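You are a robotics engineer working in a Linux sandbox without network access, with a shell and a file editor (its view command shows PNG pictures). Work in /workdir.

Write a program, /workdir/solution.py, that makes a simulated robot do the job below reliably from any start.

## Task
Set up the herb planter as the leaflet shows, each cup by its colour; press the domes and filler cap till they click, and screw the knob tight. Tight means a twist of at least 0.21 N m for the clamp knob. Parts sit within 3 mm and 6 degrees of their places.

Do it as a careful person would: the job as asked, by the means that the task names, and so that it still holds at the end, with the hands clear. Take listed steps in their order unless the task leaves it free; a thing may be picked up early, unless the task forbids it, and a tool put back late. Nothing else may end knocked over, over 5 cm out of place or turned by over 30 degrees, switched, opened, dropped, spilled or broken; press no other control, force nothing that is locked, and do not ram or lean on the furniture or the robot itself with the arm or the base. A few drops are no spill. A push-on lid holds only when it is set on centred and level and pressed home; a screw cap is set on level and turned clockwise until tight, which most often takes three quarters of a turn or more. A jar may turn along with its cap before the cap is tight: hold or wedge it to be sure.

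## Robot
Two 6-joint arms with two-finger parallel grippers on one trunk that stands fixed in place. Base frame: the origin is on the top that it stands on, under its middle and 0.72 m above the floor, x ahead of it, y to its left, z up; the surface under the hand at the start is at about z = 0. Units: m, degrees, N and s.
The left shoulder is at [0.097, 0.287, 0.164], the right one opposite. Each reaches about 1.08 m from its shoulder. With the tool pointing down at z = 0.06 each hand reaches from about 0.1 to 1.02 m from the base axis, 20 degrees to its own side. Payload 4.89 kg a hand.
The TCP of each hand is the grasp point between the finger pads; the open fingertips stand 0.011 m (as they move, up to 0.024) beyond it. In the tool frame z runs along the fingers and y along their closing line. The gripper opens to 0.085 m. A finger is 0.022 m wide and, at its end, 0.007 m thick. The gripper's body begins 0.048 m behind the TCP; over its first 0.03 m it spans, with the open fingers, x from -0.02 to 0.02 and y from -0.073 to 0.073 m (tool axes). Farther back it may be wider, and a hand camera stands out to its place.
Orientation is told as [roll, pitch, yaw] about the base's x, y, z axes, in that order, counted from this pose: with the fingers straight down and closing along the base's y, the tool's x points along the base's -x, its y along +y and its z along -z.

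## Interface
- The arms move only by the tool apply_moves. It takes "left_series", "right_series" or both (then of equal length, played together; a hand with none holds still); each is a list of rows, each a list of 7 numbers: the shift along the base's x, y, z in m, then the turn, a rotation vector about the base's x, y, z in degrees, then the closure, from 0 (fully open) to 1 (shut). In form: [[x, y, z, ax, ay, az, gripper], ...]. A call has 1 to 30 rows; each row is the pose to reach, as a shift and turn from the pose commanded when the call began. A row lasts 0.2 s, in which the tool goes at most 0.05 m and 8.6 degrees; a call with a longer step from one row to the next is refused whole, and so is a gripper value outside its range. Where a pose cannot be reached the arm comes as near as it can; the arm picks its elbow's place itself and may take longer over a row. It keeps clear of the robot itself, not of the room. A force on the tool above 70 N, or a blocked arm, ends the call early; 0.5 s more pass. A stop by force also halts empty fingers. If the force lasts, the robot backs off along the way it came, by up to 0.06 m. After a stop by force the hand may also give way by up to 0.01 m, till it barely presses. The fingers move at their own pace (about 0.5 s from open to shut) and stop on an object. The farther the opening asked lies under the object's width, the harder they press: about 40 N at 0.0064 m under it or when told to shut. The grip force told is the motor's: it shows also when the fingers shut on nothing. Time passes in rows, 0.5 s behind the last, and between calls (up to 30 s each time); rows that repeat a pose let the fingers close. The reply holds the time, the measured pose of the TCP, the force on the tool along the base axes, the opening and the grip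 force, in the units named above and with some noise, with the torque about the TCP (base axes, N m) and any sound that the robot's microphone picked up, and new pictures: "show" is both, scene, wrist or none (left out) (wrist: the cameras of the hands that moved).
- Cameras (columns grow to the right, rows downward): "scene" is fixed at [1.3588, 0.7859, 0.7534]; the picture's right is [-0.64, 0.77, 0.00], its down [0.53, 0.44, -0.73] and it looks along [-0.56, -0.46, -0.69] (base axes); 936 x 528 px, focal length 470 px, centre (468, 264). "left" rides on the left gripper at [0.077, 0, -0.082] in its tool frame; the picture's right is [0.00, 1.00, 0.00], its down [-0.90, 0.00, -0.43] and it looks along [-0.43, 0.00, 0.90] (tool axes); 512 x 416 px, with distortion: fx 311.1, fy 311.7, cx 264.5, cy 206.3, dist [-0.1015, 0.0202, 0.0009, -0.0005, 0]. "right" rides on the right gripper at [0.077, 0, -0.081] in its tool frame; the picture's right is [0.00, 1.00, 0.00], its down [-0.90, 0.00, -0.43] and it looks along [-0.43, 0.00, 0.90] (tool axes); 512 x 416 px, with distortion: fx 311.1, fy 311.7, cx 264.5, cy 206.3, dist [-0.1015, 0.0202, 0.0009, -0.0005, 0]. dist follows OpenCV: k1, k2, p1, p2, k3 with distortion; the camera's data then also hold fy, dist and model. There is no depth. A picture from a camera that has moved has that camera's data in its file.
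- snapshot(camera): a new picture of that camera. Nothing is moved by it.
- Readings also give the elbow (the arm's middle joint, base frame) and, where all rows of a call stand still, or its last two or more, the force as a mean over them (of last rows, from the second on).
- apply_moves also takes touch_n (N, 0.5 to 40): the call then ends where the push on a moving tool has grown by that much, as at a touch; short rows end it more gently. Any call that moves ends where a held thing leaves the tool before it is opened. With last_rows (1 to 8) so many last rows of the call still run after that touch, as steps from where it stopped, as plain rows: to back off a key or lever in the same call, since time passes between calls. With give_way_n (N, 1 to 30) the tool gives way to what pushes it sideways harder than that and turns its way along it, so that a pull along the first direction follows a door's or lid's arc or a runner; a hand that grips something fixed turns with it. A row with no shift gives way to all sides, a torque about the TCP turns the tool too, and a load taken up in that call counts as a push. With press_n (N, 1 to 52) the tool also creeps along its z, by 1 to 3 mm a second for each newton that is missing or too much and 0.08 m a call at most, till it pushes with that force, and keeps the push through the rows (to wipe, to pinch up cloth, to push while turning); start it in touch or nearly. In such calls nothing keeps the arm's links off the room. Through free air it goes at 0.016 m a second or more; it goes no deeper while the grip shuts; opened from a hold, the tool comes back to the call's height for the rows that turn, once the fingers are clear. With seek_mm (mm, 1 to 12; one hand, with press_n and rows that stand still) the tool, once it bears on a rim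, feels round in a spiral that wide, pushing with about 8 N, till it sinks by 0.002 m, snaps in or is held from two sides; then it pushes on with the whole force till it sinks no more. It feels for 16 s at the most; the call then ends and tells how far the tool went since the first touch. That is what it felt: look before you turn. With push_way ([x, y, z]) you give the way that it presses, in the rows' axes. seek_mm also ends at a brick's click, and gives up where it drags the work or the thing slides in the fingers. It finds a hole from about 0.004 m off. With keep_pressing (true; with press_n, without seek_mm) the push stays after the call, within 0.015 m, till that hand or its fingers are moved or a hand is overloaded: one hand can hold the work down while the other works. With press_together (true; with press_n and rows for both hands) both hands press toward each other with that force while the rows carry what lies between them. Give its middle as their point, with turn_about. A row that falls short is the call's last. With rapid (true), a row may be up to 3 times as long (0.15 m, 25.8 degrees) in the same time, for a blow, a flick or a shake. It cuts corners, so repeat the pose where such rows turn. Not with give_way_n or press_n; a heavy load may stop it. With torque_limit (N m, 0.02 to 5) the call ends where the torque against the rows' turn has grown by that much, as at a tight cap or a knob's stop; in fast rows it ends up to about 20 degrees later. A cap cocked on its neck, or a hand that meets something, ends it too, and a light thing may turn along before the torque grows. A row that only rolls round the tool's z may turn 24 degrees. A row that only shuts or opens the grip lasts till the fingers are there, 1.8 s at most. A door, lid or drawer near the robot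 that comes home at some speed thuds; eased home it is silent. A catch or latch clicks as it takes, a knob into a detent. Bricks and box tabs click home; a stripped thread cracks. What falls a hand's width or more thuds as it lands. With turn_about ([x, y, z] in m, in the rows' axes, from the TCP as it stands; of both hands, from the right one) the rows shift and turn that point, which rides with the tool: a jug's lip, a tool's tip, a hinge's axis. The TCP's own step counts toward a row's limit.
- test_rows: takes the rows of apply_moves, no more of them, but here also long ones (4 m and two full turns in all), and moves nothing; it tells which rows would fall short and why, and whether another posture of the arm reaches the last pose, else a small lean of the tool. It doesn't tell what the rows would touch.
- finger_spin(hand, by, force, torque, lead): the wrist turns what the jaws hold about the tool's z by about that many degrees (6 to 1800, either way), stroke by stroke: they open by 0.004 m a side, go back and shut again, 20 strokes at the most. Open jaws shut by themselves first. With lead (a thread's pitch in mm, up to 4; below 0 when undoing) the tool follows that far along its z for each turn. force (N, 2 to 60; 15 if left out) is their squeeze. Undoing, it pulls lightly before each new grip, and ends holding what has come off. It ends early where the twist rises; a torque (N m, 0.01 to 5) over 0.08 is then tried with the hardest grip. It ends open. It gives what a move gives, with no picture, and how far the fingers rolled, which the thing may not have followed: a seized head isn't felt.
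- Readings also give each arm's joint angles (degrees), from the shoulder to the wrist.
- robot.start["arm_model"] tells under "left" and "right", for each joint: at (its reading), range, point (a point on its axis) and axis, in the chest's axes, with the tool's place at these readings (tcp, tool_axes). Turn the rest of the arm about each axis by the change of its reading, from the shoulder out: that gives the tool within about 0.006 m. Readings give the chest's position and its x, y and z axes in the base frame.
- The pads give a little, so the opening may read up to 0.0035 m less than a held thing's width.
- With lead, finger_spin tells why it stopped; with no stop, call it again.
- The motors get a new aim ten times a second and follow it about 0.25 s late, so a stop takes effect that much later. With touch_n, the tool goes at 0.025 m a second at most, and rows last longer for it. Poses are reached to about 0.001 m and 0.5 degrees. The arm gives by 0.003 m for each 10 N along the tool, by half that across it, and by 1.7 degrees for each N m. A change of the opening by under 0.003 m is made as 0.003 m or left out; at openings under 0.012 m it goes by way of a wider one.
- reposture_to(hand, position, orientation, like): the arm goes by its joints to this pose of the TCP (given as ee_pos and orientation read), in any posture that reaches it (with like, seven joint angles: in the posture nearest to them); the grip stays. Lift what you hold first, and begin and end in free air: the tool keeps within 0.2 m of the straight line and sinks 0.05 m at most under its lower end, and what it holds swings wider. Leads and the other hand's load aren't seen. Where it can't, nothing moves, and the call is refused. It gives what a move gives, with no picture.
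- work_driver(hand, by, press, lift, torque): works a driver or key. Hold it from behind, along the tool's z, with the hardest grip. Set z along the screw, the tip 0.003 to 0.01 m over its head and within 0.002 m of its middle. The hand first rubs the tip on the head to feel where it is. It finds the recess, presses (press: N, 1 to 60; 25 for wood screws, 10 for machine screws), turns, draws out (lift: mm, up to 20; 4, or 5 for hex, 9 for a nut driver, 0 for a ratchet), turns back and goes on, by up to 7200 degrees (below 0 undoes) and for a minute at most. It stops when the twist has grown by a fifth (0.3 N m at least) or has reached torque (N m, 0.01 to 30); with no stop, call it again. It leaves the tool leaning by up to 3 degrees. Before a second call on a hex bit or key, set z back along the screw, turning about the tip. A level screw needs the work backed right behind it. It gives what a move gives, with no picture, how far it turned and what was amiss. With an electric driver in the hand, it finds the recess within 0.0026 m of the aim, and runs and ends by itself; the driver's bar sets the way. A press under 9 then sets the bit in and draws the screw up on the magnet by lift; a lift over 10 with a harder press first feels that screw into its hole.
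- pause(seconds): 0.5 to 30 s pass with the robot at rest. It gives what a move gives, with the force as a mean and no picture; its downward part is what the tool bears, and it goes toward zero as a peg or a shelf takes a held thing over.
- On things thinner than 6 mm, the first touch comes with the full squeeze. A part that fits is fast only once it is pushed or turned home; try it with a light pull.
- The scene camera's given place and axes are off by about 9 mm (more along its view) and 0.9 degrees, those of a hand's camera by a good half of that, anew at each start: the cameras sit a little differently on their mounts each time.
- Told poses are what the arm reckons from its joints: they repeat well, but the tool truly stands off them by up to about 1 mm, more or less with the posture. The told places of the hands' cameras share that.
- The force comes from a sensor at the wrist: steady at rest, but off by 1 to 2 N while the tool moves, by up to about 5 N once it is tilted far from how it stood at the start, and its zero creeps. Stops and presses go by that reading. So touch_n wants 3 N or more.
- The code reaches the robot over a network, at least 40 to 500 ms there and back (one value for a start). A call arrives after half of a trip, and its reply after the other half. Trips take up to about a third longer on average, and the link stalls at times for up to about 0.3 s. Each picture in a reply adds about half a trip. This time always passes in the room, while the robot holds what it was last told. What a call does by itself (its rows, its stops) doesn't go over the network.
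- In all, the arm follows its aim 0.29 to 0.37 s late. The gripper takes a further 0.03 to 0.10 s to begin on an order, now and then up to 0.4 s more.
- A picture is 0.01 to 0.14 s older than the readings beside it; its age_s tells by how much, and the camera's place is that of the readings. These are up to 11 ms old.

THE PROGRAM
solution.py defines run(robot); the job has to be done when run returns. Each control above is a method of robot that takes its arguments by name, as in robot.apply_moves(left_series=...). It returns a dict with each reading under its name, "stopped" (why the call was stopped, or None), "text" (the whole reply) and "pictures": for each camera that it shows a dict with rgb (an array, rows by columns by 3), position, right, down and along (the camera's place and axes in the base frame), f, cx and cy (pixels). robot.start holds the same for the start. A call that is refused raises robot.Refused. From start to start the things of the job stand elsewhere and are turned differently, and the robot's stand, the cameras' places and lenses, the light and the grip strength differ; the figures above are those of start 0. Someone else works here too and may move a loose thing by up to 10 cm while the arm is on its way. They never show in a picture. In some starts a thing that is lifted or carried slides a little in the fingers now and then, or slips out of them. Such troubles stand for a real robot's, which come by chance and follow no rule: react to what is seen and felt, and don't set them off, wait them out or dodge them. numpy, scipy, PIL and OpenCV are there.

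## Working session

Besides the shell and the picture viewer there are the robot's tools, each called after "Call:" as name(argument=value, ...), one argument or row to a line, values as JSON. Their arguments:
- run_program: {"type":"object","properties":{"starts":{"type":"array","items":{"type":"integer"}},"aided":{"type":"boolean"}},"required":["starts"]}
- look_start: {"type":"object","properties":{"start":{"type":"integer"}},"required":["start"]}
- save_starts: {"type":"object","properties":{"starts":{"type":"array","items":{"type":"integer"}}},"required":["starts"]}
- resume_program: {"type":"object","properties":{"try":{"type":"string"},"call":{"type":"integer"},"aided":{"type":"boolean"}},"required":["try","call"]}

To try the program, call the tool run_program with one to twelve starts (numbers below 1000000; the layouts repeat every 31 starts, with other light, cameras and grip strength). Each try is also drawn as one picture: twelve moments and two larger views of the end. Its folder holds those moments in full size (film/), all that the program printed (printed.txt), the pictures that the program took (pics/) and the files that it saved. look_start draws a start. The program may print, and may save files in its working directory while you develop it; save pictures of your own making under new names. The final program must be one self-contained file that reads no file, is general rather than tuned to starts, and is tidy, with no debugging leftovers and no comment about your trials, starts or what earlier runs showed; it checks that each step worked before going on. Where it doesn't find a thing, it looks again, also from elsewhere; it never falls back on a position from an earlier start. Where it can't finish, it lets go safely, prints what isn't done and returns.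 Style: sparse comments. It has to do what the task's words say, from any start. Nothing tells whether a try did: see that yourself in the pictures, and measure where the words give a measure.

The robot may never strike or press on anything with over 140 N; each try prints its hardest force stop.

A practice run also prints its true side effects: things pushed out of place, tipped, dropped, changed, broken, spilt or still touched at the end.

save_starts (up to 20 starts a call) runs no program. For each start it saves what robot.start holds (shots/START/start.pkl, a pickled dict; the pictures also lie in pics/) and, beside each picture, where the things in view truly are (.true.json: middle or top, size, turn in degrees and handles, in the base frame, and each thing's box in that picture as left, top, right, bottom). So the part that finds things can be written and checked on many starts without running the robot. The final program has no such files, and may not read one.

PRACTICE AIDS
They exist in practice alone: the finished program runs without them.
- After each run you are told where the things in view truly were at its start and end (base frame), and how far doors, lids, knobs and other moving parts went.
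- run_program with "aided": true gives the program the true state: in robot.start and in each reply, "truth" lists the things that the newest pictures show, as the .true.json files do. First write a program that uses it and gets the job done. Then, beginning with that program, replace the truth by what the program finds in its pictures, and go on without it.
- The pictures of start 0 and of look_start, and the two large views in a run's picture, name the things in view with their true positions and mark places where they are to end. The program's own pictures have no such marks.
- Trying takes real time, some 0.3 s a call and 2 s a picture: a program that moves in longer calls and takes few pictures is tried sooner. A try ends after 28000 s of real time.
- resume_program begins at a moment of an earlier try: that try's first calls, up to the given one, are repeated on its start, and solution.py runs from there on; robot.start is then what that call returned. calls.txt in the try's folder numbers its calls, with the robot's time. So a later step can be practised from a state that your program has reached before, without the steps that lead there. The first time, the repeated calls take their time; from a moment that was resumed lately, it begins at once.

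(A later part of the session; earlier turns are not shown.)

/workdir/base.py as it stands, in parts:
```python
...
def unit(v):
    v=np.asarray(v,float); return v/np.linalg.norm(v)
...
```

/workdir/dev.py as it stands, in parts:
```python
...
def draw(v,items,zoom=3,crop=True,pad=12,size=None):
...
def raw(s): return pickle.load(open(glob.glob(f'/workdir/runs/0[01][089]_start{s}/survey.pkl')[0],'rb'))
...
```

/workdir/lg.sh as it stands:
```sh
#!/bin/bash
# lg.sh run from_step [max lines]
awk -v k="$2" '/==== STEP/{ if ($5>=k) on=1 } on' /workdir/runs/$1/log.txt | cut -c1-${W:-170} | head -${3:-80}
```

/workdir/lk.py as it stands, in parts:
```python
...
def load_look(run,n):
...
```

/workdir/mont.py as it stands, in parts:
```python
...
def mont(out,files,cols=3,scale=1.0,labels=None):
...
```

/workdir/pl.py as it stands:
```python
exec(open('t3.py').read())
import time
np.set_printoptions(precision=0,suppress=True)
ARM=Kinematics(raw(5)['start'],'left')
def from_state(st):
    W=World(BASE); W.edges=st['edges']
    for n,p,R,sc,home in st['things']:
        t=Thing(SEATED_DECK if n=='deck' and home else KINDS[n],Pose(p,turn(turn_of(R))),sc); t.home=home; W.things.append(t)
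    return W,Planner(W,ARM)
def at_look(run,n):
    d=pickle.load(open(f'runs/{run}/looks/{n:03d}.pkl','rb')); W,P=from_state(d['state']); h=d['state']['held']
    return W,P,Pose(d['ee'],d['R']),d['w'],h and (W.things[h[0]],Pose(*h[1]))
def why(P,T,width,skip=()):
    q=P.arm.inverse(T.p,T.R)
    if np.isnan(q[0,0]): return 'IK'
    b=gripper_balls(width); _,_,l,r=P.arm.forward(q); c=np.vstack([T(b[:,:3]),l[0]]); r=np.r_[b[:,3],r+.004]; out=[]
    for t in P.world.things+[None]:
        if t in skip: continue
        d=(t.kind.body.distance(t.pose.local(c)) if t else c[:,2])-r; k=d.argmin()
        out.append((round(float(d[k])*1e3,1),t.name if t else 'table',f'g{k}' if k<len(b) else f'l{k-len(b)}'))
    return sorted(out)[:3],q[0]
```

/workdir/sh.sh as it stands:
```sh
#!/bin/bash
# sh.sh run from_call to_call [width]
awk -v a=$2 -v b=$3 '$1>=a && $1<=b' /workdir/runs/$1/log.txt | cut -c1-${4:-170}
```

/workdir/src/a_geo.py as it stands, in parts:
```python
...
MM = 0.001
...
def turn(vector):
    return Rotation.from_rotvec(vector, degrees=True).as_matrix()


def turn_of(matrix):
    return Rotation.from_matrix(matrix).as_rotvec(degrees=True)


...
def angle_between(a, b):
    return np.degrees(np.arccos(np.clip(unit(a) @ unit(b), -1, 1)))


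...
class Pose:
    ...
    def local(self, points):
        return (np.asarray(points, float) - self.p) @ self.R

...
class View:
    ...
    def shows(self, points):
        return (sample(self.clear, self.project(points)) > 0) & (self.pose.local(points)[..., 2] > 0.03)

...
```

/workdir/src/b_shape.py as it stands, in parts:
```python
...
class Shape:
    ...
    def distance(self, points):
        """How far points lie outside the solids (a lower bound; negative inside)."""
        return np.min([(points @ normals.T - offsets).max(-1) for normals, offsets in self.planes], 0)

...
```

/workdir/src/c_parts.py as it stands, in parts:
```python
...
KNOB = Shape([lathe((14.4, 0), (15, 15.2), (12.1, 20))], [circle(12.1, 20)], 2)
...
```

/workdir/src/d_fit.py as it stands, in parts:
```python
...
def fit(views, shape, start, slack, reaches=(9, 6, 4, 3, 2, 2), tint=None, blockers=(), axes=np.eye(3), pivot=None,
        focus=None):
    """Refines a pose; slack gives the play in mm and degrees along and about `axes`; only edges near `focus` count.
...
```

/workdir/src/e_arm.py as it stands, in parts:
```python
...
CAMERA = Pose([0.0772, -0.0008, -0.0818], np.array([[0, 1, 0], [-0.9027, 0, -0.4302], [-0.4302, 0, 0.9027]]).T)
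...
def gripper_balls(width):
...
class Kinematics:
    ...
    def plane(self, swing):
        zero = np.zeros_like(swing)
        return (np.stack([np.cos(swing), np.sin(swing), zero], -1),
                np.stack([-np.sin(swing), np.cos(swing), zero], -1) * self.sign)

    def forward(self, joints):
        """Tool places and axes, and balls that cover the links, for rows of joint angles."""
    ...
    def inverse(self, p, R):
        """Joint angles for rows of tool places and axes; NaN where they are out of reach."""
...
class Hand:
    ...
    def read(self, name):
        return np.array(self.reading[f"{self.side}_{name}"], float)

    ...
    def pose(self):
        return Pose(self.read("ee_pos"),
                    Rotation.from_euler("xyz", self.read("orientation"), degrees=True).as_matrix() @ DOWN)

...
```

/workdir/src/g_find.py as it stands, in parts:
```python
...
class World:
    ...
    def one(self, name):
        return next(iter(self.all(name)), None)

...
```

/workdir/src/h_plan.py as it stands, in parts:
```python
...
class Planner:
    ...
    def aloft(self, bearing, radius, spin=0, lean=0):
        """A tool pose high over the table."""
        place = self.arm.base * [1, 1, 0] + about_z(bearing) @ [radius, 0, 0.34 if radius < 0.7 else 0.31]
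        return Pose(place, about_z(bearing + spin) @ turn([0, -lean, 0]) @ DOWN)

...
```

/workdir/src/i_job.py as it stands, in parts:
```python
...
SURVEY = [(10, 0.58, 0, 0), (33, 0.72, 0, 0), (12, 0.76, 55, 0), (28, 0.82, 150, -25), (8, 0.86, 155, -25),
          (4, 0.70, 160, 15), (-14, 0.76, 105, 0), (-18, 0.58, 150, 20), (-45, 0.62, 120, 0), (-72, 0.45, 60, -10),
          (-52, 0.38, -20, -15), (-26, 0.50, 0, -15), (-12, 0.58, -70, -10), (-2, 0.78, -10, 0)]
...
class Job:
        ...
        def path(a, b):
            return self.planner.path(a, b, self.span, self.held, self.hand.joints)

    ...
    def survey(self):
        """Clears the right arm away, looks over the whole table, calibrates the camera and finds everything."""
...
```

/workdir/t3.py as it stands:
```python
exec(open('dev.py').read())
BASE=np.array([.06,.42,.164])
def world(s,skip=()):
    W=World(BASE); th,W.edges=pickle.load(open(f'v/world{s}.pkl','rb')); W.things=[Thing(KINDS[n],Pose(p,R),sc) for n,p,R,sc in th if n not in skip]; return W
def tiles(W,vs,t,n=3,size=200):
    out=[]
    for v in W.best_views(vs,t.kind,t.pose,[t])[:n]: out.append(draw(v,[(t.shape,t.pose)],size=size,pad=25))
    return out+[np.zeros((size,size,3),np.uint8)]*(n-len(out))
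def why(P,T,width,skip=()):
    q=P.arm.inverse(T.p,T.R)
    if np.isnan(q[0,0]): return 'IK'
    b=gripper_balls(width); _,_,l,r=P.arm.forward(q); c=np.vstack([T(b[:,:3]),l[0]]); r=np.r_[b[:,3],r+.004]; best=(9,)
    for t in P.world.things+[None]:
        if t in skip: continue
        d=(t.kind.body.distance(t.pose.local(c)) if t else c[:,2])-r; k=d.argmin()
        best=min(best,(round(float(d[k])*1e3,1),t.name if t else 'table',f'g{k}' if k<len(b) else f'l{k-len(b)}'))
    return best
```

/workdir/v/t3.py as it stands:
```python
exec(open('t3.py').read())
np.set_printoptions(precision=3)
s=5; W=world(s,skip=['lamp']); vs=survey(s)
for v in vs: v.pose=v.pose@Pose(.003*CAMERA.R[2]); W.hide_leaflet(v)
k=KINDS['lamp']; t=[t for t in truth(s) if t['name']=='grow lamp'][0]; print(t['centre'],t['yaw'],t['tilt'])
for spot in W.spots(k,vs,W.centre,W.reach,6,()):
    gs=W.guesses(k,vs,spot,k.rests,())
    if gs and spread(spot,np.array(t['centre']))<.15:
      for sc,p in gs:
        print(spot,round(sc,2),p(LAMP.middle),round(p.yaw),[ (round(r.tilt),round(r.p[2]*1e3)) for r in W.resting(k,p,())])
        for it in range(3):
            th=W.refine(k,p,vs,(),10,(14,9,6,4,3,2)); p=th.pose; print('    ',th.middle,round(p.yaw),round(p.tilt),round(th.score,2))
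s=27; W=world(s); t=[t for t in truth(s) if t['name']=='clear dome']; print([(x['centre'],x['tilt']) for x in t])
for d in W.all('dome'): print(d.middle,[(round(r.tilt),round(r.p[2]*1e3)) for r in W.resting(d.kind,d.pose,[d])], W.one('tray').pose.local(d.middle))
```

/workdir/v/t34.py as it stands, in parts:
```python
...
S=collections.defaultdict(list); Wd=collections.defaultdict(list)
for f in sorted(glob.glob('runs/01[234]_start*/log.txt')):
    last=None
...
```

```bash
cd /workdir && cat > v/leafmove.py <<'E'
import cv2,glob,sys,numpy as np,pickle,os
exec(open('pl.py').read())
sift=cv2.SIFT_create(3000)
def hullgap(W,G):
    q=ARM.inverse(G.p,G.R)
    if np.isnan(q[0,0]): return 9,9,9
    _,_,l,r=ARM.forward(q); a,b=l[0,2],l[0,16]; t=W.one('leaflet'); pts=t.pose(t.shape.points)
    u=np.clip((pts-a)@unit(b-a),0,.425); off=pts-a-np.outer(u,unit(b-a)); left=ARM.plane(-np.radians(q[:,0]))[1][0]
    lat=off@left; vert=np.linalg.norm(off-np.outer(lat,left),axis=1)
    g=np.hypot(np.maximum(lat-.06,0),np.maximum(vert-.06,0))+np.minimum(np.maximum(lat-.06,vert-.06),0)
    return np.linalg.norm(off,axis=1).min()-.05,g.min(),(t.shape.distance(t.pose.local(l[0]))-r).min()
for run in sorted(glob.glob(sys.argv[1])):
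    fs=sorted(glob.glob(run+'/film/*.png')); a,b=[cv2.imread(f) for f in (fs[0],fs[-1])]
    m=(a.min(2)>175).astype(np.uint8); m=cv2.morphologyEx(m,cv2.MORPH_CLOSE,np.ones((9,9))); m=cv2.morphologyEx(m,cv2.MORPH_OPEN,np.ones((15,15)))
    n,lab,st,_=cv2.connectedComponentsWithStats(m); m=(lab==1+st[1:,4].argmax()).astype(np.uint8)
    ka,da=sift.detectAndCompute(a,m); kb,db=sift.detectAndCompute(b,None)
    d=np.array([np.subtract(kb[x.trainIdx].pt,ka[x.queryIdx].pt) for x,y in cv2.BFMatcher().knnMatch(da,db,k=2) if x.distance<.7*y.distance])
    name=os.path.basename(run); L=open(run+'/log.txt').read().splitlines(); gs=[]
    for k,line in enumerate(L):
        if ' grip ' in line and 'leaflet' not in line:
            n=[int(x.split()[0]) for x in L[:k] if ' sight ' in x][-1]
            W,P,T,w,h=at_look(name,n)
            if W.one('leaflet'): gs.append(hullgap(W,T@Pose(.08*Z)))
    print(name,len(d),np.round(np.median(d,0),1).tolist(),np.round(np.min(gs,0)*1e3).tolist() if gs else '')
E
python v/leafmove.py 'runs/01[3456]_start*'
```

```text
Traceback (most recent call last):
  File "/workdir/v/leafmove.py", line 13, in <module>
    fs=sorted(glob.glob(run+'/film/*.png')); a,b=[cv2.imread(f) for f in (fs[0],fs[-1])]
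                                                                          ~~^^^
IndexError: list index out of range
```

```bash
cd /workdir && sed -i "s|    fs=sorted(glob.glob(run+'/film/\*.png')); a,b|    fs=sorted(glob.glob(run+'/film/*.png'))\n    if not fs: continue\n    a,b|" v/leafmove.py && python v/leafmove.py 'runs/01[3456]_start*'
```

```text
014_start12 86 [1.1, 0.7] [35.0, 4.0, 20.0]
014_start13 5 [0.0, 0.0] [44.0, 18.0, 39.0]
014_start19 101 [0.0, -0.0] [53.0, 24.0, 48.0]
014_start26 129 [-0.0, -0.0] [20.0, -5.0, 16.0]
014_start28 90 [4.0, 2.6] [62.0, 38.0, 58.0]
014_start5 61 [6.9, 5.3] [18.0, -7.0, 16.0]
015_start12 81 [1.0, 0.6] [16.0, -11.0, 14.0]
015_start13 5 [0.0, 0.0] [6.0, -18.0, 6.0]
015_start19 60 [1.3, -2.9] [6.0, -18.0, 4.0]
015_start26 89 [1.4, -0.4] [17.0, -9.0, 9.0]
015_start5 52 [7.0, 4.3] [4.0, -18.0, 5.0]
015_start7 87 [0.0, -0.0] [18.0, -10.0, 7.0]
016_start1 109 [0.0, 0.0] [37.0, 8.0, 32.0]
016_start10 113 [0.0, 0.0] [96.0, 68.0, 91.0]
016_start11 69 [1.1, -1.4] [20.0, -9.0, 18.0]
016_start13 5 [0.0, 0.0] [7.0, -16.0, 7.0]
016_start19 39 [15.9, -12.0] [9.0, -15.0, 4.0]
016_start2 110 [-0.0, -0.0] [132.0, 98.0, 47.0]
016_start3 112 [0.0, -0.0] [7.0, -18.0, 7.0]
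016_start4 134 [0.0, -0.0] [91.0, 56.0, 6.0]
016_start6 104 [-0.0, 0.0] [8.0, -17.0, 6.0]
016_start7 154 [-0.0, 0.0] [24.0, -3.0, 22.0]
016_start8 63 [0.3, 0.3] [14.0, -3.0, 11.0]
016_start9 114 [-0.0, 0.0] [48.0, 16.0, 11.0]
```

```bash
cd /workdir && cat > v/leafmove2.py <<'E'
import cv2,glob,sys,numpy as np,os
sift=cv2.SIFT_create(3000)
for run in sys.argv[1:]:
    fs=sorted(glob.glob(f'runs/{run}/film/*.png')); a=cv2.imread(fs[0])
    m=(a.min(2)>175).astype(np.uint8); m=cv2.morphologyEx(m,cv2.MORPH_CLOSE,np.ones((9,9))); m=cv2.morphologyEx(m,cv2.MORPH_OPEN,np.ones((15,15)))
    n,lab,st,_=cv2.connectedComponentsWithStats(m); m=(lab==1+st[1:,4].argmax()).astype(np.uint8)
    ka,da=sift.detectAndCompute(a,m); out=[]
    for f in fs[1:]:
        kb,db=sift.detectAndCompute(cv2.imread(f),None)
        d=np.array([np.subtract(kb[x.trainIdx].pt,ka[x.queryIdx].pt) for x,y in cv2.BFMatcher().knnMatch(da,db,k=2) if x.distance<.7*y.distance])
        out.append(f"{os.path.basename(f)[3:-4]}:{np.round(np.median(d,0)).astype(int).tolist() if len(d)>5 else '?'}")
    print(run,*out)
E
python v/leafmove2.py 014_start5 015_start5 014_start28 015_start19 015_start26 015_start12 016_start11 013_start5 013_start22 013_start26 013_start0 013_start28; head -30 runs/015_start5/log.txt | cut -c1-150
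```

```text
014_start5 26s:[7, 5] 44s:[7, 5] 106s:[7, 5] 133s:[7, 5] 171s:[7, 5] 202s:[7, 5] 254s:[7, 5] 319s:[7, 5] 394s:[7, 5] 471s:[6, 5] 561s:[7, 5]
015_start5 26s:[7, 5] 84s:[7, 5] 119s:[8, 3] 153s:[7, 5] 190s:[7, 5] 238s:[7, 5] 304s:[8, 4] 393s:[7, 4] 541s:[7, 4] 667s:[7, 4] 799s:[7, 4]
014_start28 26s:[4, 3] 78s:[4, 3] 96s:[4, 3] 122s:[4, 3] 154s:[4, 3] 199s:[4, 3] 247s:[4, 3] 307s:[4, 3] 360s:[4, 3] 446s:[4, 3] 535s:[4, 3]
015_start19 19s:[0, 0] 31s:[0, 0] 51s:[0, 0] 105s:[0, 0] 125s:[0, 0] 140s:[0, 0] 172s:[0, 0] 210s:[0, 0] 252s:[0, 0] 279s:[0, 0] 316s:[1, -3]
015_start26 18s:[0, 0] 45s:[0, 0] 94s:[0, 0] 114s:[0, 0] 137s:[0, 0] 170s:[0, 0] 210s:[0, 0] 250s:[0, 0] 310s:[1, 0] 434s:[1, 0] 510s:[1, 0]
015_start12 25s:[1, 1] 44s:[1, 1] 97s:[1, 1] 127s:[1, 1] 151s:[1, 1] 190s:[1, 1] 229s:[1, 1] 295s:[1, 1] 393s:[1, 1] 483s:[1, 1] 592s:[1, 1]
016_start11 25s:[1, -1] 52s:[1, -1] 103s:[1, -1] 138s:[1, -1] 173s:[1, -1] 217s:[1, -1] 274s:[1, -1] 349s:[1, -1] 434s:[1, -1] 539s:[1, -1] 664s:[1, -1]
30 47s mount [ 4.9  6.7 10.1] [] 23
30 47s ==== STEP 1 deck cpu 40
32 84s sight deck [ 0.4  0.4 -0.4] tilt 1 score 0.92
34 86s sight deck [0.1 0.  0.3] tilt 1 score 0.91
37 93s grip deck tilt 1 direct True w 12.0/12.0 [ 0.2 -0.3  0.5] [ 0.1 -0.2 -0.9] 38.7
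40 100s hold deck [ 0.5  0.1 -0.2] -0.1 0.73 [ 0.5  0.2 -0.4] -0.1 0.73
40 100s anchor tank [-0.1  0.7 -0. ] 0.05 0.89
43 104s hold deck [-0.2 -0.  -0.3] 0.1 0.77 [-0.2 -0.  -0.4] 0.2 0.77
43 104s anchor tank [ 0.3 -0.   0. ] 0.03 0.84
46 109s stopped touch
46 109s down deck left 0.3 [-0.1  0.2] [0.  0.1 0.2] [-0.1 -0.  -0. ] 39.1
49 112s confirm deck [ 0.1 -0.1 -0.4] tilt 0.1 yaw -0.3 0.86
49 112s ==== STEP 15 cap cpu 42
51 116s sight cap [-0.1  0.2  0. ] tilt 90 score 0.80
53 119s sight cap [-0.1  0.1  0. ] tilt 90 score 0.86
57 127s grip cap tilt 7 direct False w 27.7/27.8 [-0.1 -0.4  0.2] [-0.2  0.2 -0.5] 39.3
58 129s resting [259, 260, 166, 171, 158]
60 135s hold cap [-0.2  0.1 -0.3] -0.1 0.74 [-0.   0.1 -0.7] -0.5 0.76
62 139s stopped touch
62 139s aside cap [745.3 148.9  13.9] tilt 90 tool 8 [0.4 0.1 0.2]
66 145s sight cap [-0.7 -2.3 -0.3] tilt 90 score 0.82
68 147s sight cap [ 0.1  0.1 -0. ] tilt 90 score 0.81
71 154s grip cap tilt 30 direct False w 28.0/27.8 [-0.5 -0.1  1. ] [ 0.6 -0.7 -0.8] 38.3
72 156s resting [0]
74 160s hold cap [ 0.2 -0.1  0.1] 0.0 0.69 [ 0.3 -0.1 -0.1] 0.2 0.70
76 164s stopped touch
76 164s aside cap [685.  154.9   0. ] tilt 0 tool 60 [ 0.1  0.5 -0. ]
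80 170s sight cap [ 0.3 -0.7 -0. ] tilt 0 score 0.80
82 173s sight cap [-0.2  0.2 -0. ] tilt 0 score 0.87
85 180s grip cap tilt 0 direct True w 28.0/27.8 [ 0.  -0.6  0.4] [ 0.8 -0.2 -0.7] 38.7Traceback (most recent call last):
  File "/workdir/v/leafmove2.py", line 4, in <module>
    fs=sorted(glob.glob(f'runs/{run}/film/*.png')); a=cv2.imread(fs[0])
                                                                 ~~^^^
IndexError: list index out of range
```

```bash
cd /workdir && cat t3.py | head -30; cat > v/t42.py <<'E'
exec(open('pl.py').read())
np.set_printoptions(precision=0)
for s in range(2,32):
    try: W=world(s)
    except Exception as e: print(s,e); continue
    P=Planner(W,ARM); st=raw(s)['start']; q=np.array(st['left_joint angles'])[[0,1,3,4,5,6]]; out=[]
    L=W.one('leaflet')
    for place in SURVEY:
        g=P.aloft(*place); q2=ARM.inverse(g.p,g.R)[0]; p,R,l,r=ARM.forward(np.linspace(q,q2,20)); q=q2
        d=L.shape.distance(L.pose.local(l))-r; b=gripper_balls(.085); d2=L.shape.distance(L.pose.local(np.einsum("nij,mj->nmi",R,b[:,:3])+p[:,None]))-b[:,3]
        out.append((min(d.min(),d2.min())*1e3,d.min(0).argmin() if d.min()<d2.min() else -1))
    k=np.argmin([o[0] for o in out]); print(s,'leg',k,'gap %.0f'%out[k][0],'ball',out[k][1],np.array([o[0] for o in out[:6]]), L.pose.p*1e3, round(L.pose.yaw), round(float(L.score),2))
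E
python v/t42.py
```

```text
exec(open('dev.py').read())
BASE=np.array([.06,.42,.164])
def world(s,skip=()):
    W=World(BASE); th,W.edges=pickle.load(open(f'v/world{s}.pkl','rb')); W.things=[Thing(KINDS[n],Pose(p,R),sc) for n,p,R,sc in th if n not in skip]; return W
def tiles(W,vs,t,n=3,size=200):
    out=[]
    for v in W.best_views(vs,t.kind,t.pose,[t])[:n]: out.append(draw(v,[(t.shape,t.pose)],size=size,pad=25))
    return out+[np.zeros((size,size,3),np.uint8)]*(n-len(out))
def why(P,T,width,skip=()):
    q=P.arm.inverse(T.p,T.R)
    if np.isnan(q[0,0]): return 'IK'
    b=gripper_balls(width); _,_,l,r=P.arm.forward(q); c=np.vstack([T(b[:,:3]),l[0]]); r=np.r_[b[:,3],r+.004]; best=(9,)
    for t in P.world.things+[None]:
        if t in skip: continue
        d=(t.kind.body.distance(t.pose.local(c)) if t else c[:,2])-r; k=d.argmin()
        best=min(best,(round(float(d[k])*1e3,1),t.name if t else 'table',f'g{k}' if k<len(b) else f'l{k-len(b)}'))
    return best
2 leg 1 gap 92 ball 1 [122.  92.  92.  94.  94. 134.] [421. 561.   0.] 42 0.74
3 leg 3 gap -8 ball 7 [70. -5. -5. -8. -8. 35.] [467. 455.   0.] 43 0.75
4 leg 3 gap 37 ball 8 [104.  41.  41.  37.  37.  83.] [486. 504.   0.] 43 0.74
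5 leg 3 gap -13 ball 7 [ 79. -10. -10. -13. -13.  31.] [469. 447.   0.] 43 0.63
6 leg 0 gap -5 ball -1 [ -5. 108. 195. 195. 181. 181.] [482. 771.   0.] 134 0.28
7 leg 3 gap 21 ball 8 [83. 24. 24. 21. 21. 62.] [442. 538.   0.] 56 0.77
8 leg 3 gap -9 ball 7 [77. -4. -4. -9. -9. 23.] [478. 491.   0.] 55 0.72
9 leg 3 gap 107 ball 10 [169. 113. 113. 107. 107. 160.] [464. 593.   0.] 45 0.81
10 leg 3 gap 25 ball 8 [83. 29. 29. 25. 25. 69.] [477. 464.   0.] 36 0.44
11 leg 3 gap 36 ball 6 [68. 37. 37. 36. 36. 74.] [420. 480.   0.] 38 0.48
12 leg 3 gap 8 ball 6 [63. 10. 10.  8.  8. 48.] [424. 482.   0.] 46 0.71
13 leg 3 gap -2 ball 7 [95.  3.  3. -2. -2. 31.] [474. 513.   0.] 58 0.71
14 leg 3 gap 34 ball 6 [57. 36. 36. 34. 34. 73.] [408. 512.   0.] 47 0.83
15 leg 3 gap 5 ball 6 [36.  6.  6.  5.  5. 43.] [423. 496.   0.] 51 0.71
16 leg 1 gap 64 ball 1 [83. 64. 64. 66. 66. 95.] [388. 506.   0.] 32 0.77
17 leg 3 gap -15 ball 7 [ 76. -12. -12. -15. -15.  28.] [458. 471.   0.] 49 0.66
18 leg 3 gap -4 ball 7 [96.  2.  2. -4. -4. 34.] [484. 478.   0.] 49 0.75
19 leg 3 gap 17 ball 6 [49. 19. 19. 17. 17. 57.] [434. 450.   0.] 35 0.75
20 leg 0 gap 40 ball -1 [40. 45. 45. 41. 41. 85.] [482. 484.   0.] 38 0.7
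21 leg 0 gap 69 ball -1 [ 69.  75.  75.  77.  77. 105.] [383. 527.   0.] 34 0.77
22 leg 3 gap 42 ball 7 [73. 45. 45. 42. 42. 85.] [434. 522.   0.] 46 0.74
23 leg 1 gap 28 ball 1 [43. 28. 28. 31. 31. 70.] [386. 508.   0.] 44 0.77
24 leg 3 gap 64 ball 7 [ 99.  67.  67.  64.  64. 107.] [424. 529.   0.] 42 0.81
25 leg 3 gap -10 ball 7 [ 86.  -4.  -4. -10. -10.  30.] [477. 470.   0.] 48 0.72
26 leg 3 gap 12 ball 6 [69. 14. 14. 12. 12. 51.] [432. 486.   0.] 46 0.79
27 leg 3 gap 14 ball 6 [60. 16. 16. 14. 14. 53.] [428. 497.   0.] 48 0.73
28 leg 3 gap -14 ball 7 [ 79. -10. -10. -14. -14.  27.] [454. 496.   0.] 54 0.73
29 leg 3 gap 69 ball 10 [ 76.  75.  75.  69.  69. 117.] [484. 576.   0.] 51 0.83
30 leg 0 gap 39 ball 1 [39. 39. 39. 41. 41. 69.] [394. 481.   0.] 34 0.73
31 leg 3 gap 1 ball 7 [63.  6.  6.  1.  1. 34.] [502. 497.   0.] 57 0.74
```

```bash
cd /workdir && cat > v/t42.py <<'E'
exec(open('pl.py').read())
np.set_printoptions(precision=0)
Ws=[(s,world(s)) for s in range(2,32)]
v0=survey(5)[0]
def ev(S):
    gaps=[];cov=[]
    for s,W in Ws:
        P=Planner(W,ARM); L=W.one('leaflet'); q=None; out=[]; vs=[]
        for place in S:
            g=P.aloft(*place); q2=ARM.inverse(g.p,g.R)[0]; q=q2 if q is None else q; p,R,l,r=ARM.forward(np.linspace(q,q2,10)); q=q2
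            out.append((L.shape.distance(L.pose.local(l))-r).min()*1e3)
            v0.pose=g@CAMERA; vs.append(v0.shows(np.array([t.middle for t in W.things if t.kind.grips])))
        if L.score>.4: gaps.append(out)
        cov+=list(np.sum(vs,0))
    return np.min(gaps,0)[:6],np.bincount(cov)[:6]
print(ev(SURVEY))
for a,b in [((27,.72,10,0),(22,.82,150,-25)),((28,.68,10,5),(22,.82,150,-25)),((28,.66,10,8),(21,.82,165,-30)),((30,.64,10,10),(21,.82,135,-25)),((30,.64,5,10),(20,.82,-160,-30))]:
    S=list(SURVEY); S[1]=a; S[3]=b; print(a,b,ev(S))
E
python v/t42.py
```

```text
(array([ 66., -12., -12., -15., -15.,  23.]), array([ 0,  0,  0, 10, 80, 72]))
(27, 0.72, 10, 0) (22, 0.82, 150, -25) (array([66.,  2.,  2.,  0.,  0., 23.]), array([ 0,  0,  0,  9, 68, 75]))
(28, 0.68, 10, 5) (22, 0.82, 150, -25) (array([66., 18., 17.,  0.,  0., 23.]), array([ 0,  0,  0,  8, 69, 72]))
(28, 0.66, 10, 8) (21, 0.82, 165, -30) (array([66., 27., 22., 10., 10., 23.]), array([ 0,  0,  0,  5, 68, 79]))
(30, 0.64, 10, 10) (21, 0.82, 135, -25) (array([66., 29., 23., -5., -5., 23.]), array([ 0,  0,  0,  8, 65, 80]))
(30, 0.64, 5, 10) (20, 0.82, -160, -30) (array([66., 28., 23., 24., 23., 23.]), array([ 0,  0,  0,  6, 71, 78]))
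```

```bash
cd /workdir && W=170 ./lg.sh 016_start13 18 36; W=170 ./lg.sh 016_start6 18 12;  ./sh.sh 016_start3 109 128; for s in 1 2 3 4 6 7 8 9 10 11 13 19; do echo -n "$s: "; awk '/STEP 18/{exit} /down|MISH|host|confirm/{ $1=$2=""; printf "%s |", substr($0,1,46)}' runs/016_start$s/log.txt | tr -s ' '; echo; done
```

```text
70 168s ==== STEP 18 knob cpu 36
72 172s sight knob [-0.6 -0.1  0.1] tilt 17 score 0.70
74 176s sight knob [ 0.1  0.1 -0. ] tilt 17 score 0.76
77 185s grip knob tilt 6 direct False w 30.1/29.8 [-0.1 -0.3  0.4] [-0.5  0.2  0.1] 42.0
78 187s resting [6]
80 189s hold knob [ 0.2 -0.   0.2] 0.0 0.33 [ 0.4 -0.1  0.4] 0.3 0.36
80 189s hold search knob [-11.2  -0.7   1.9] -45.6 0.49
80 189s MISHAP Mishap the knob has swung in the fingers
81 191s resting [245, 201, 252, 190, 208, 166]
84 200s hold knob [-0.2  0.1 -0.4] -0.2 0.49 [ 0.2  0.  -1. ] -1.6 0.56
84 200s hold search knob [ 9.3 -0.1 -1. ] 42.6 0.62
86 206s stopped touch
86 206s aside knob [629.8 588.8  15. ] tilt 90 tool 22 [ 0.2  0.1 -2.1]
90 212s track knob 0.23 [(array([-3.2, 11.5, -2.9]), 0, 0.81)]
90 212s sight knob [-3.2 11.5 -2.9] tilt 0 score 0.81
92 215s sight knob [ 0.  -0.1  0. ] tilt 0 score 0.85
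96 225s grip knob tilt 8 direct False w 29.4/29.8 [ 0.1 -0.3 -0. ] [-0.2  0.   0. ] 41.2
97 227s resting [6]
99 229s hold knob [ 0.2 -0.2  0.2] 0.0 0.57 [-0.3 -0.6  0.9] -0.4 0.80
101 234s stopped touch
101 234s aside knob [709.8 580.1   0. ] tilt 0 tool 8 [ 0.1 -0.1 -0.2]
105 240s sight knob [-0.3  0.2  0.2] tilt 0 score 0.76
107 243s sight knob [ 0.2 -0.3 -0. ] tilt 0 score 0.80
112 254s grip knob tilt 0 direct True w 29.4/29.8 [ 0.3 -0.3  0.4] [-0.1 -0.2  0.7] 41.5
115 259s hold knob [ 0.2 -0.3  0.3] 0.0 0.57 [-0.5 -0.7  1.1] -0.0 0.76
115 259s anchor tank [0.4 0.9 0.2] 0.19 0.81
115 259s host post [-0.1  0.3 -0. ] 0.00 0.39
118 263s hold knob [-0.3 -0.2 -0.1] 0.1 0.77 [-0.5 -0.2  0.1] 0.1 0.77
118 263s anchor tank [-0.4  0.1  0.1] -0.17 0.82
118 263s host post [0. 0. 0.] 0.00 0.00
121 269s stopped touch
121 269s down knob left 11.9 [0.2 0.2] [-0.5 -0.4  0.8] [ 0.1 -0.   0. ] 41.6
123 272s back left 13.29 q 168.0 w 29.4 [8. 2. 0.] [ 0.1 -0.5 -0.1] 
124 274s stopped touch
124 274s touch left 11.49 q 168.0 w 29.4 [ 8. -5.  0.] [-0.5 -0.5  0.4] stopped in row 5 (left hand): the force on the tool changed by as much
125 276s start 5 left 11.59 q 112.9 w 29.4 [ 4. -2.  1.] [ 0.6 -0.4  3.1] 
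69 155s ==== STEP 18 knob cpu 37
71 159s sight knob [-1.  -0.6  0.6] tilt 17 score 0.75
73 163s sight knob [ 0.7  0.3 -0.2] tilt 18 score 0.81
76 170s grip knob tilt 5 direct False w 0.0/29.8 [0.3 0.3 0.3] [-0.4 -0.7  0.5] 35.0
76 170s MISHAP Mishap the knob isn't gripped well
80 176s track knob 0.04 [(array([22.4, 48.3, -4.8]), 0, 0.76)]
80 176s sight knob [22.4 48.3 -4.8] tilt 0 score 0.76
82 179s sight knob [ 0.3  0.7 -0. ] tilt 0 score 0.77
85 186s grip knob tilt 15 direct False w 28.9/29.8 [ 0.4 -0.  -0.3] [-0.6 -0.7 -0.7] 43.4
86 188s resting [115, 9]
88 191s hold knob [-0.2  0.  -0. ] -0.1 0.65 [-0.8 -0.   0.7] -0.9 0.69
90 195s stopped touch
109 218s eased left 11.84 q -162.8 w 29.6 [2. 1. 1.] [-0.2 -1.3  1.7] 
110 219s heard: thud
113 230s regrip left 11.34 q 167.7 w 0.0 [9. 9. 0.] [ 0.6 -0.5 -0.9] 
113 230s MISHAP Mishap lost
114 232s MISHAP2 Mishap the knob slipped out
120 241s look_for knob [(array([0.5, 0.3, 0. ]), np.float64(0.44511125521874534))]
122 247s track knob 0.48 [(array([ 2.6,  0.1, -0. ]), 0, 0.48)]
122 247s sight knob [ 1.9  0.  -0. ] tilt 0 score 0.48
122 247s MISHAP NoWay 
123 252s make_way [] 0 None
125 256s track knob 0.48 [(array([ 0.5,  0.2, -0. ]), 0, 0.49)]
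125 256s sight knob [ 0. -0. -0.] tilt 0 score 0.48
125 256s MISHAP NoWay 
126 261s make_way [] 0 None
128 265s sight knob [0.1 0.1 0. ] tilt 0 score 0.51
128 265s MISHAP NoWay 
1:  down post left 0.1 [-0.1 -0.2] [ 0. -0.5 0.5 | confirm post [-0.3 0.1 0.5] tilt 0.1 yaw -0. | MISHAP Mishap the lamp slipped out | host post [0. 0. 0.] 0.00 0.00 | host post [0. 0. 0.] 0.00 0.00 | down lamp left 0.8 [ 0.2 -0.1] [ 0.3 -0.2 -1 | confirm lamp [ 2. -2.5 -0.8] tilt 2.2 yaw -0 |
2:  down post left 1.2 [0.5 0.2] [-0.4 -0.5 0. ] | confirm post [0. 0.4 0.6] tilt 0.1 yaw -0.3 | host post [ 0.7 -0.1 -0. ] -0.23 0.68 | host post [0. 0. 0.] 0.00 0.00 | down lamp left 0.0 [-0.2 0.5] [-0.3 -0.3 -0. | confirm lamp [-0. -0.7 -0.2] tilt 1.0 yaw -0 |
3:  down post left 0.1 [0.1 0.2] [ 0.2 -0.1 0.4] | confirm post [-0.2 0.3 0.4] tilt 0.3 yaw 0.0 | host post [0.2 0.4 0. ] 0.05 0.64 | host post [0. 0. 0.] 0.00 0.00 | down lamp left -0.5 [ 0.3 -0.7] [-0.1 0.3 0. | confirm lamp [ 0.2 -0.1 0. ] tilt 0.3 yaw -0 |
4:  down post left 0.4 [ 0.4 -0. ] [-0.5 -0.6 0. | confirm post [-0.2 -0.1 0.3] tilt 0.2 yaw 0. | host post [-0.1 -1.4 -0. ] 0.04 0.67 | host post [0. 0. 0.] 0.00 0.00 | down lamp left -0.3 [ 0.4 -0.2] [-0.4 0. 1.2 | confirm lamp [-0.2 -0.7 -0.1] tilt 0.8 yaw - |
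6:  down post left 0.3 [-0.2 -0.6] [ 0.2 -0.6 0. | confirm post [-0.4 -0. 0.5] tilt 0.1 yaw -0. | host post [-0.4 -0.7 0. ] -0.09 0.64 | host post [0. 0. 0.] 0.00 0.00 | down lamp left -0.8 [-0.4 0.2] [-0.1 -0.3 0. | confirm lamp [-0.1 0.2 -0.2] tilt 0.5 yaw 0. |
7:  down post left 0.1 [ 0.5 -0.1] [0.2 0.3 0.8] | confirm post [0.5 0.3 0.2] tilt 0.2 yaw -0.2 | MISHAP Mishap the lamp slipped out | host post [0. 0. 0.] 0.00 0.00 | host post [0. 0. 0.] 0.00 0.00 | down lamp left 2.4 [-0.2 0.2] [0.1 0.3 0.7] | confirm lamp [-1.3 -1.5 -1.8] tilt 2.5 yaw 0 |
8:  down post left 0.4 [0.6 0.2] [-0.2 -0.2 0.7] | confirm post [0.1 0.3 0.6] tilt 0.1 yaw 0.0 | host post [0.1 0.1 0. ] -0.08 0.80 | host post [0. 0. 0.] 0.00 0.00 | down lamp left -0.5 [-0.1 -0.3] [-0.2 -0.4 1 | confirm lamp [ 0.2 -0.8 -0.1] tilt 1.5 yaw - |
9:  down post left 1.5 [-0.3 0.3] [1. 0.2 0.1] [ | confirm post [-0.4 0.1 0.7] tilt 0.1 yaw -0. | host post [ 0.1 -0.9 -0. ] 0.02 0.72 | host post [0. 0. 0.] 0.00 0.00 | down lamp left -0.0 [-0.1 0.2] [ 0. -0.4 1.2 | confirm lamp [ 0.2 -0.9 -0.1] tilt 1.2 yaw - |
10:  down post left -0.0 [ 0.7 -0.7] [-0.2 0. 1.5 | confirm post [-0. -0.1 0.6] tilt 0.1 yaw -0. | host post [ 1.1 -0.3 -0. ] 0.04 0.68 | host post [0. 0. 0.] 0.00 0.00 | down lamp left 0.1 [-0.5 -0.1] [ 0.3 -0.3 0. | confirm lamp [-0.4 -1. -0.3] tilt 1.4 yaw -0 |
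11:  down post left 0.5 [-0.2 0.6] [ 0.4 -0.2 1.6 | confirm post [-0. 0.2 0.7] tilt 0.2 yaw -0.2 | host post [-0.3 -0.8 -0. ] 0.05 0.64 | host post [0. 0. 0.] 0.00 0.00 | down lamp left 0.0 [0. 0.9] [ 0.4 -1.1 1.1] | confirm lamp [ 0.5 -0.9 -0.1] tilt 0.9 yaw - |
13:  down post left -0.3 [-0.3 0. ] [ 0.3 -0.1 0. | confirm post [-0.5 0.1 0.3] tilt 0.5 yaw 0.1 | host post [-0.5 -0. -0. ] 0.00 0.68 | host post [0. 0. 0.] 0.00 0.00 | down lamp left -0.4 [0.6 0. ] [-0.5 0.2 0.8] | confirm lamp [ 0.2 -0.5 -0.4] tilt 0.9 yaw - |
19:  down post left -0.1 [0.3 0.7] [-0.4 0.3 0.9] | confirm post [0.3 0.6 0.5] tilt 0.1 yaw -0.3 | host post [ 1. -0.6 -0. ] 0.01 0.58 | host post [0. 0. 0.] 0.00 0.00 | down lamp left -0.9 [ 0.1 -0.3] [ 0. -0.5 1. | confirm lamp [-0.2 -0.6 -0.4] tilt 1.3 yaw - |
```

```bash
cd /workdir && python zk.py 300 6 016_start13:80,84,99,115:knob:70 016_start3:122,125:knob,tank:60; grep -B6 -A12 "lamp slipped" runs/016_start1/log.txt runs/016_start7/log.txt -h | cut -c1-170
```

```text
50 115s confirm post [-0.3  0.1  0.5] tilt 0.1 yaw -0.1 0.85
50 115s ==== STEP 17 lamp cpu 35
52 120s sight lamp [-0.2  0.5 -0.2] tilt 0 score 0.80
54 123s sight lamp [ 0.1 -0.4 -0. ] tilt 0 score 0.81
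57 129s grip lamp tilt 0 direct True w 24.0/24.0 [-0.9 -0.2 -0.6] [ 0.7 -0.2  0.1] 29.1
58 131s stopped stopped in row 4 (left hand): the held thing left the tool; the commanded pose is now the measured one
58 131s MISHAP Mishap the lamp slipped out
66 142s look_for lamp [(array([ 0.4, -0.1,  0. ]), np.float64(0.8258788432737771))]
68 146s sight lamp [0.5 0.5 2.7] tilt 1 score 0.75
70 148s sight lamp [-0.5 -0.4 -2.7] tilt 0 score 0.79
73 155s grip lamp tilt 0 direct True w 24.0/24.0 [ 0.1 -0.4 -0.4] [ 0.1 -0.2  0.3] 29.2
77 164s hold lamp [-0.5 -0.  -1. ] -0.6 0.54 [-3.   0.1  0.6] -1.5 0.61
77 164s anchor tank [ 0.  -0.3  0.1] -0.04 0.89
77 164s host post [0. 0. 0.] 0.00 0.00
80 167s hold lamp [-0.3  0.2 -0.2] -0.1 0.52 [-2.7  0.1  1.6] -0.8 0.58
80 167s anchor tank [-0.4 -0.2  0.3] 0.01 0.81
80 167s host post [0. 0. 0.] 0.00 0.00
85 178s stopped touch
85 178s down lamp left 0.8 [ 0.2 -0.1] [ 0.3 -0.2 -1.3] [0.  0.1 0. ] 28.9
--
48 106s confirm post [0.5 0.3 0.2] tilt 0.2 yaw -0.2 0.86
48 106s ==== STEP 17 lamp cpu 28
50 111s sight lamp [ 0.7 -1.  -0.2] tilt 0 score 0.80
52 113s sight lamp [0.1 0.4 0. ] tilt 0 score 0.70
57 122s grip lamp tilt 0 direct True w 23.9/24.0 [-0.  -0.1  0.3] [-0.3  0.3  1.8] 29.3
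58 124s stopped stopped in row 4 (left hand): the held thing left the tool; the commanded pose is now the measured one
58 124s MISHAP Mishap the lamp slipped out
66 134s look_for lamp [(array([0.4, 0. , 0. ]), np.float64(0.7326267701632272))]
68 138s sight lamp [-0.7  0.   0.7] tilt 2 score 0.82
70 141s sight lamp [-0.3  0.4 -0.8] tilt 0 score 0.78
73 147s grip lamp tilt 0 direct True w 23.9/24.0 [-0.7  0.1 -0.5] [-0.2  0.7  0.9] 30.0
76 153s hold lamp [-0.6 -0.  -0.7] -0.5 0.58 [ 1.9  0.1 -2.7] 0.9 0.75
76 153s anchor tank [ 0.4  0.5 -0. ] 0.11 0.86
76 153s host post [0. 0. 0.] 0.00 0.00
79 156s hold lamp [-0.2  0.  -0.2] -0.0 0.76 [-0.2  0.1 -0.2] -0.1 0.76
79 156s anchor tank [-0.1  0.3  0.1] -0.04 0.62
79 156s host post [0. 0. 0.] 0.00 0.00
82 165s stopped touch
82 165s down lamp left 2.4 [-0.2  0.2] [0.1 0.3 0.7] [ 0. -0.  0.] 29.8
```

View /workdir/v/m.png

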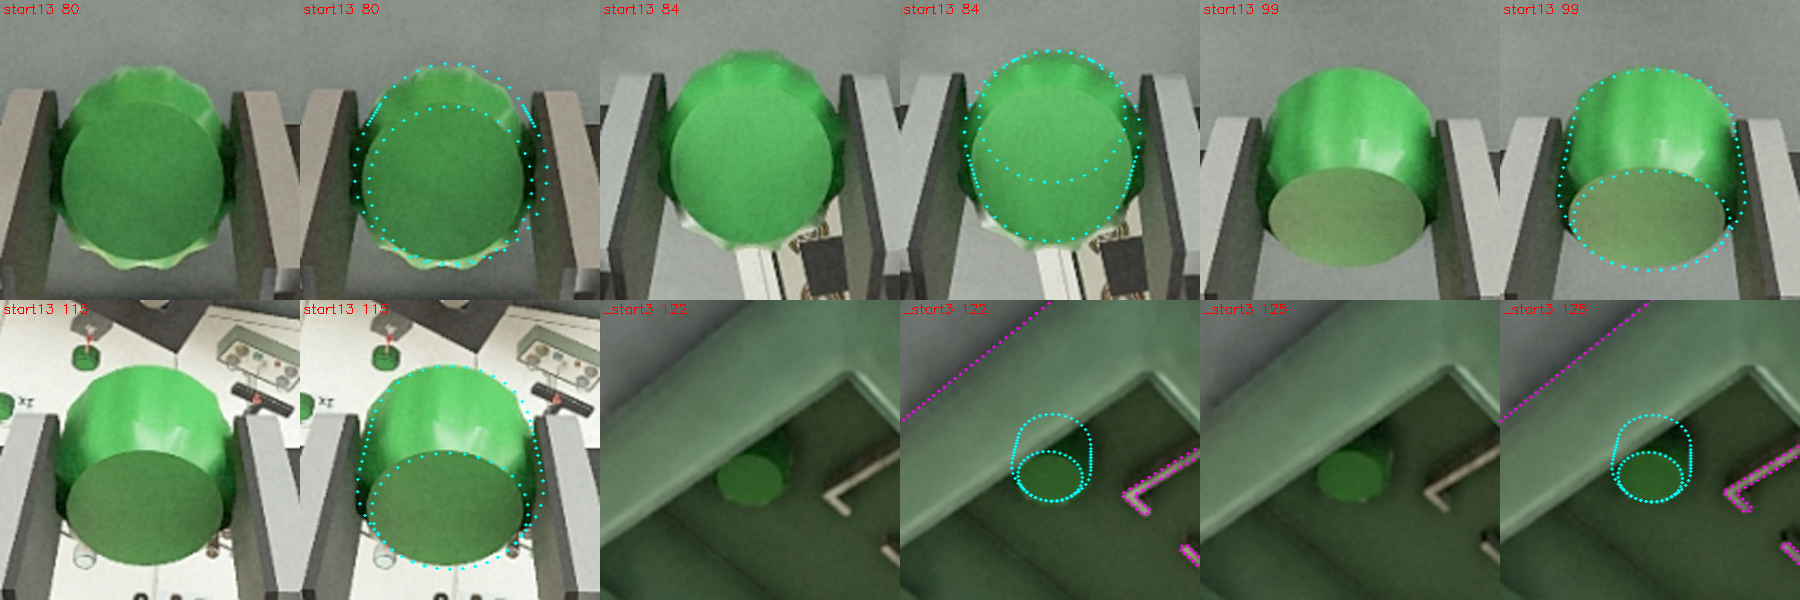

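```bash
cd /workdir && cat > v/t43.py <<'E'
exec(open('lk.py').read().split("if __name__")[0])
np.set_printoptions(precision=1)
v,W,T,held=load_look('016_start13',80); t,hold=held; pose=T@hold; pivot=pose([0,0,.011]); across=T.R[:,1]
print(angle_between(hold.axis,-Z), hold.p/MM)
res=[]
for swing in range(-60,61,10):
    start=Pose(pivot,turn(swing*across))@Pose(-pivot)@pose
    for slack,reaches in (((4,1,4,1,9,.5),(20,14,9,6,4,3,2)),((3,1,3,1,5,.5),(9,6,4,3,2,2)),((3,1,3,6,5,6),(9,6,4,3,2,2))):
        p,s=fit([v],KNOB,start,slack,reaches,'lime',axes=T.R,pivot=pivot); res.append((s,p))
        print(swing,f'{s:.2f}',turn_of(p.R@pose.R.T)@T.R,T.local(p(KNOB.middle))/MM-T.local(pose(KNOB.middle))/MM,end=' | ')
    print()
res.sort(key=lambda r:-r[0]); mont('v/m.png',[draw(v,[(KNOB,p)],size=400) for s,p in res[:4]],4,1,['']*4)
E
python v/t43.py
```

```text
22.500000000276646 [-4.1  0.  27. ]
-60 0.35 [  0.  -60.4   0. ] [-0.4 -0.2 -0.5] | -60 0.36 [  0.  -60.1   0. ] [-0.3 -0.2 -0.5] | -60 0.36 [  0.2 -60.1   0.2] [-0.3 -0.2 -0.6] | 
-50 0.35 [  0.  -49.7  -0. ] [-0.3 -0.3 -0.7] | -50 0.35 [  0. -50.  -0.] [-0.3 -0.3 -0.6] | -50 0.35 [  0.3 -49.9   0.1] [-0.3 -0.3 -0.6] | 
-40 0.34 [ -0.  -38.4  -0. ] [-0.8 -0.1  0.5] | -40 0.35 [  0.  -39.8   0. ] [-0.6 -0.2 -0.1] | -40 0.32 [ -0.3 -39.4  -0.3] [-0.6 -0.1  0.2] | 
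-30 0.47 [ -0.  -29.8  -0. ] [-0.6 -0.1 -0.2] | -30 0.50 [ -0.  -29.8   0. ] [-0.5 -0.  -0.3] | -30 0.51 [ -0.4 -29.8  -0.3] [-0.5 -0.  -0.3] | 
-20 0.30 [  0.  -20.6   0. ] [-0.4  0.1  0.4] | -20 0.31 [  0.  -20.2   0. ] [-0.2  0.1  0.2] | -20 0.31 [  0.2 -20.2   0.1] [-0.2  0.1  0.2] | 
-10 0.44 [ -0.  -10.4   0. ] [-0.6 -0.3  1.2] | -10 0.36 [-0.  -9.5 -0. ] [-0.  -0.2  0.8] | -10 0.44 [-0.3 -9.7 -0.1] [-0.4 -0.3  1. ] | 
0 0.36 [-0.   0.3 -0. ] [ 0.3 -0.1  0.5] | 0 0.35 [-0.  0. -0.] [ 0.4 -0.1  0.4] | 0 0.36 [-0.6  0.2 -0.2] [ 0.5 -0.2  0.4] | 
10 0.38 [-0.   9.3 -0. ] [ 0.3 -0.2  0.2] | 10 0.39 [-0.   9.7 -0. ] [ 0.3 -0.2  0.3] | 10 0.39 [-0.8 10.  -0.1] [ 0.3 -0.2  0.3] | 
20 0.37 [-0.  20.6 -0. ] [ 0.5 -0.2  0.3] | 20 0.37 [-0.  20.3 -0. ] [ 0.5 -0.2  0.3] | 20 0.36 [-0.3 20.4 -0. ] [ 0.4 -0.1  0.3] | 
30 0.36 [-0. 30. -0.] [-0.  -0.1  0.1] | 30 0.36 [-0. 30. -0.] [ 0.1 -0.1 -0. ] | 30 0.36 [-0. 30. -0.] [ 0.1 -0.1  0. ] | 
40 0.26 [ 0.  39.4  0. ] [-0.4 -0.  -0.7] | 40 0.24 [ 0.  39.6  0. ] [-0.1 -0.1 -0.6] | 40 0.26 [ 0.7 39.7  0. ] [-0.2 -0.1 -0.7] | 
50 0.26 [ 0. 48.  0.] [-0.2 -0.1 -1.6] | 50 0.27 [-0.  48.8 -0. ] [-0.1 -0.  -1.5] | 50 0.26 [-0.5 49.   0. ] [-0.1 -0.  -1.5] | 
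60 0.23 [ 0.1 58.5  0. ] [-0.4 -0.1 -1.9] | 60 0.20 [ 0.  59.1  0. ] [ 0.2 -0.1 -1.4] | 60 0.19 [ 0.7 59.  -0.1] [ 0.2 -0.1 -1.3] | 
```

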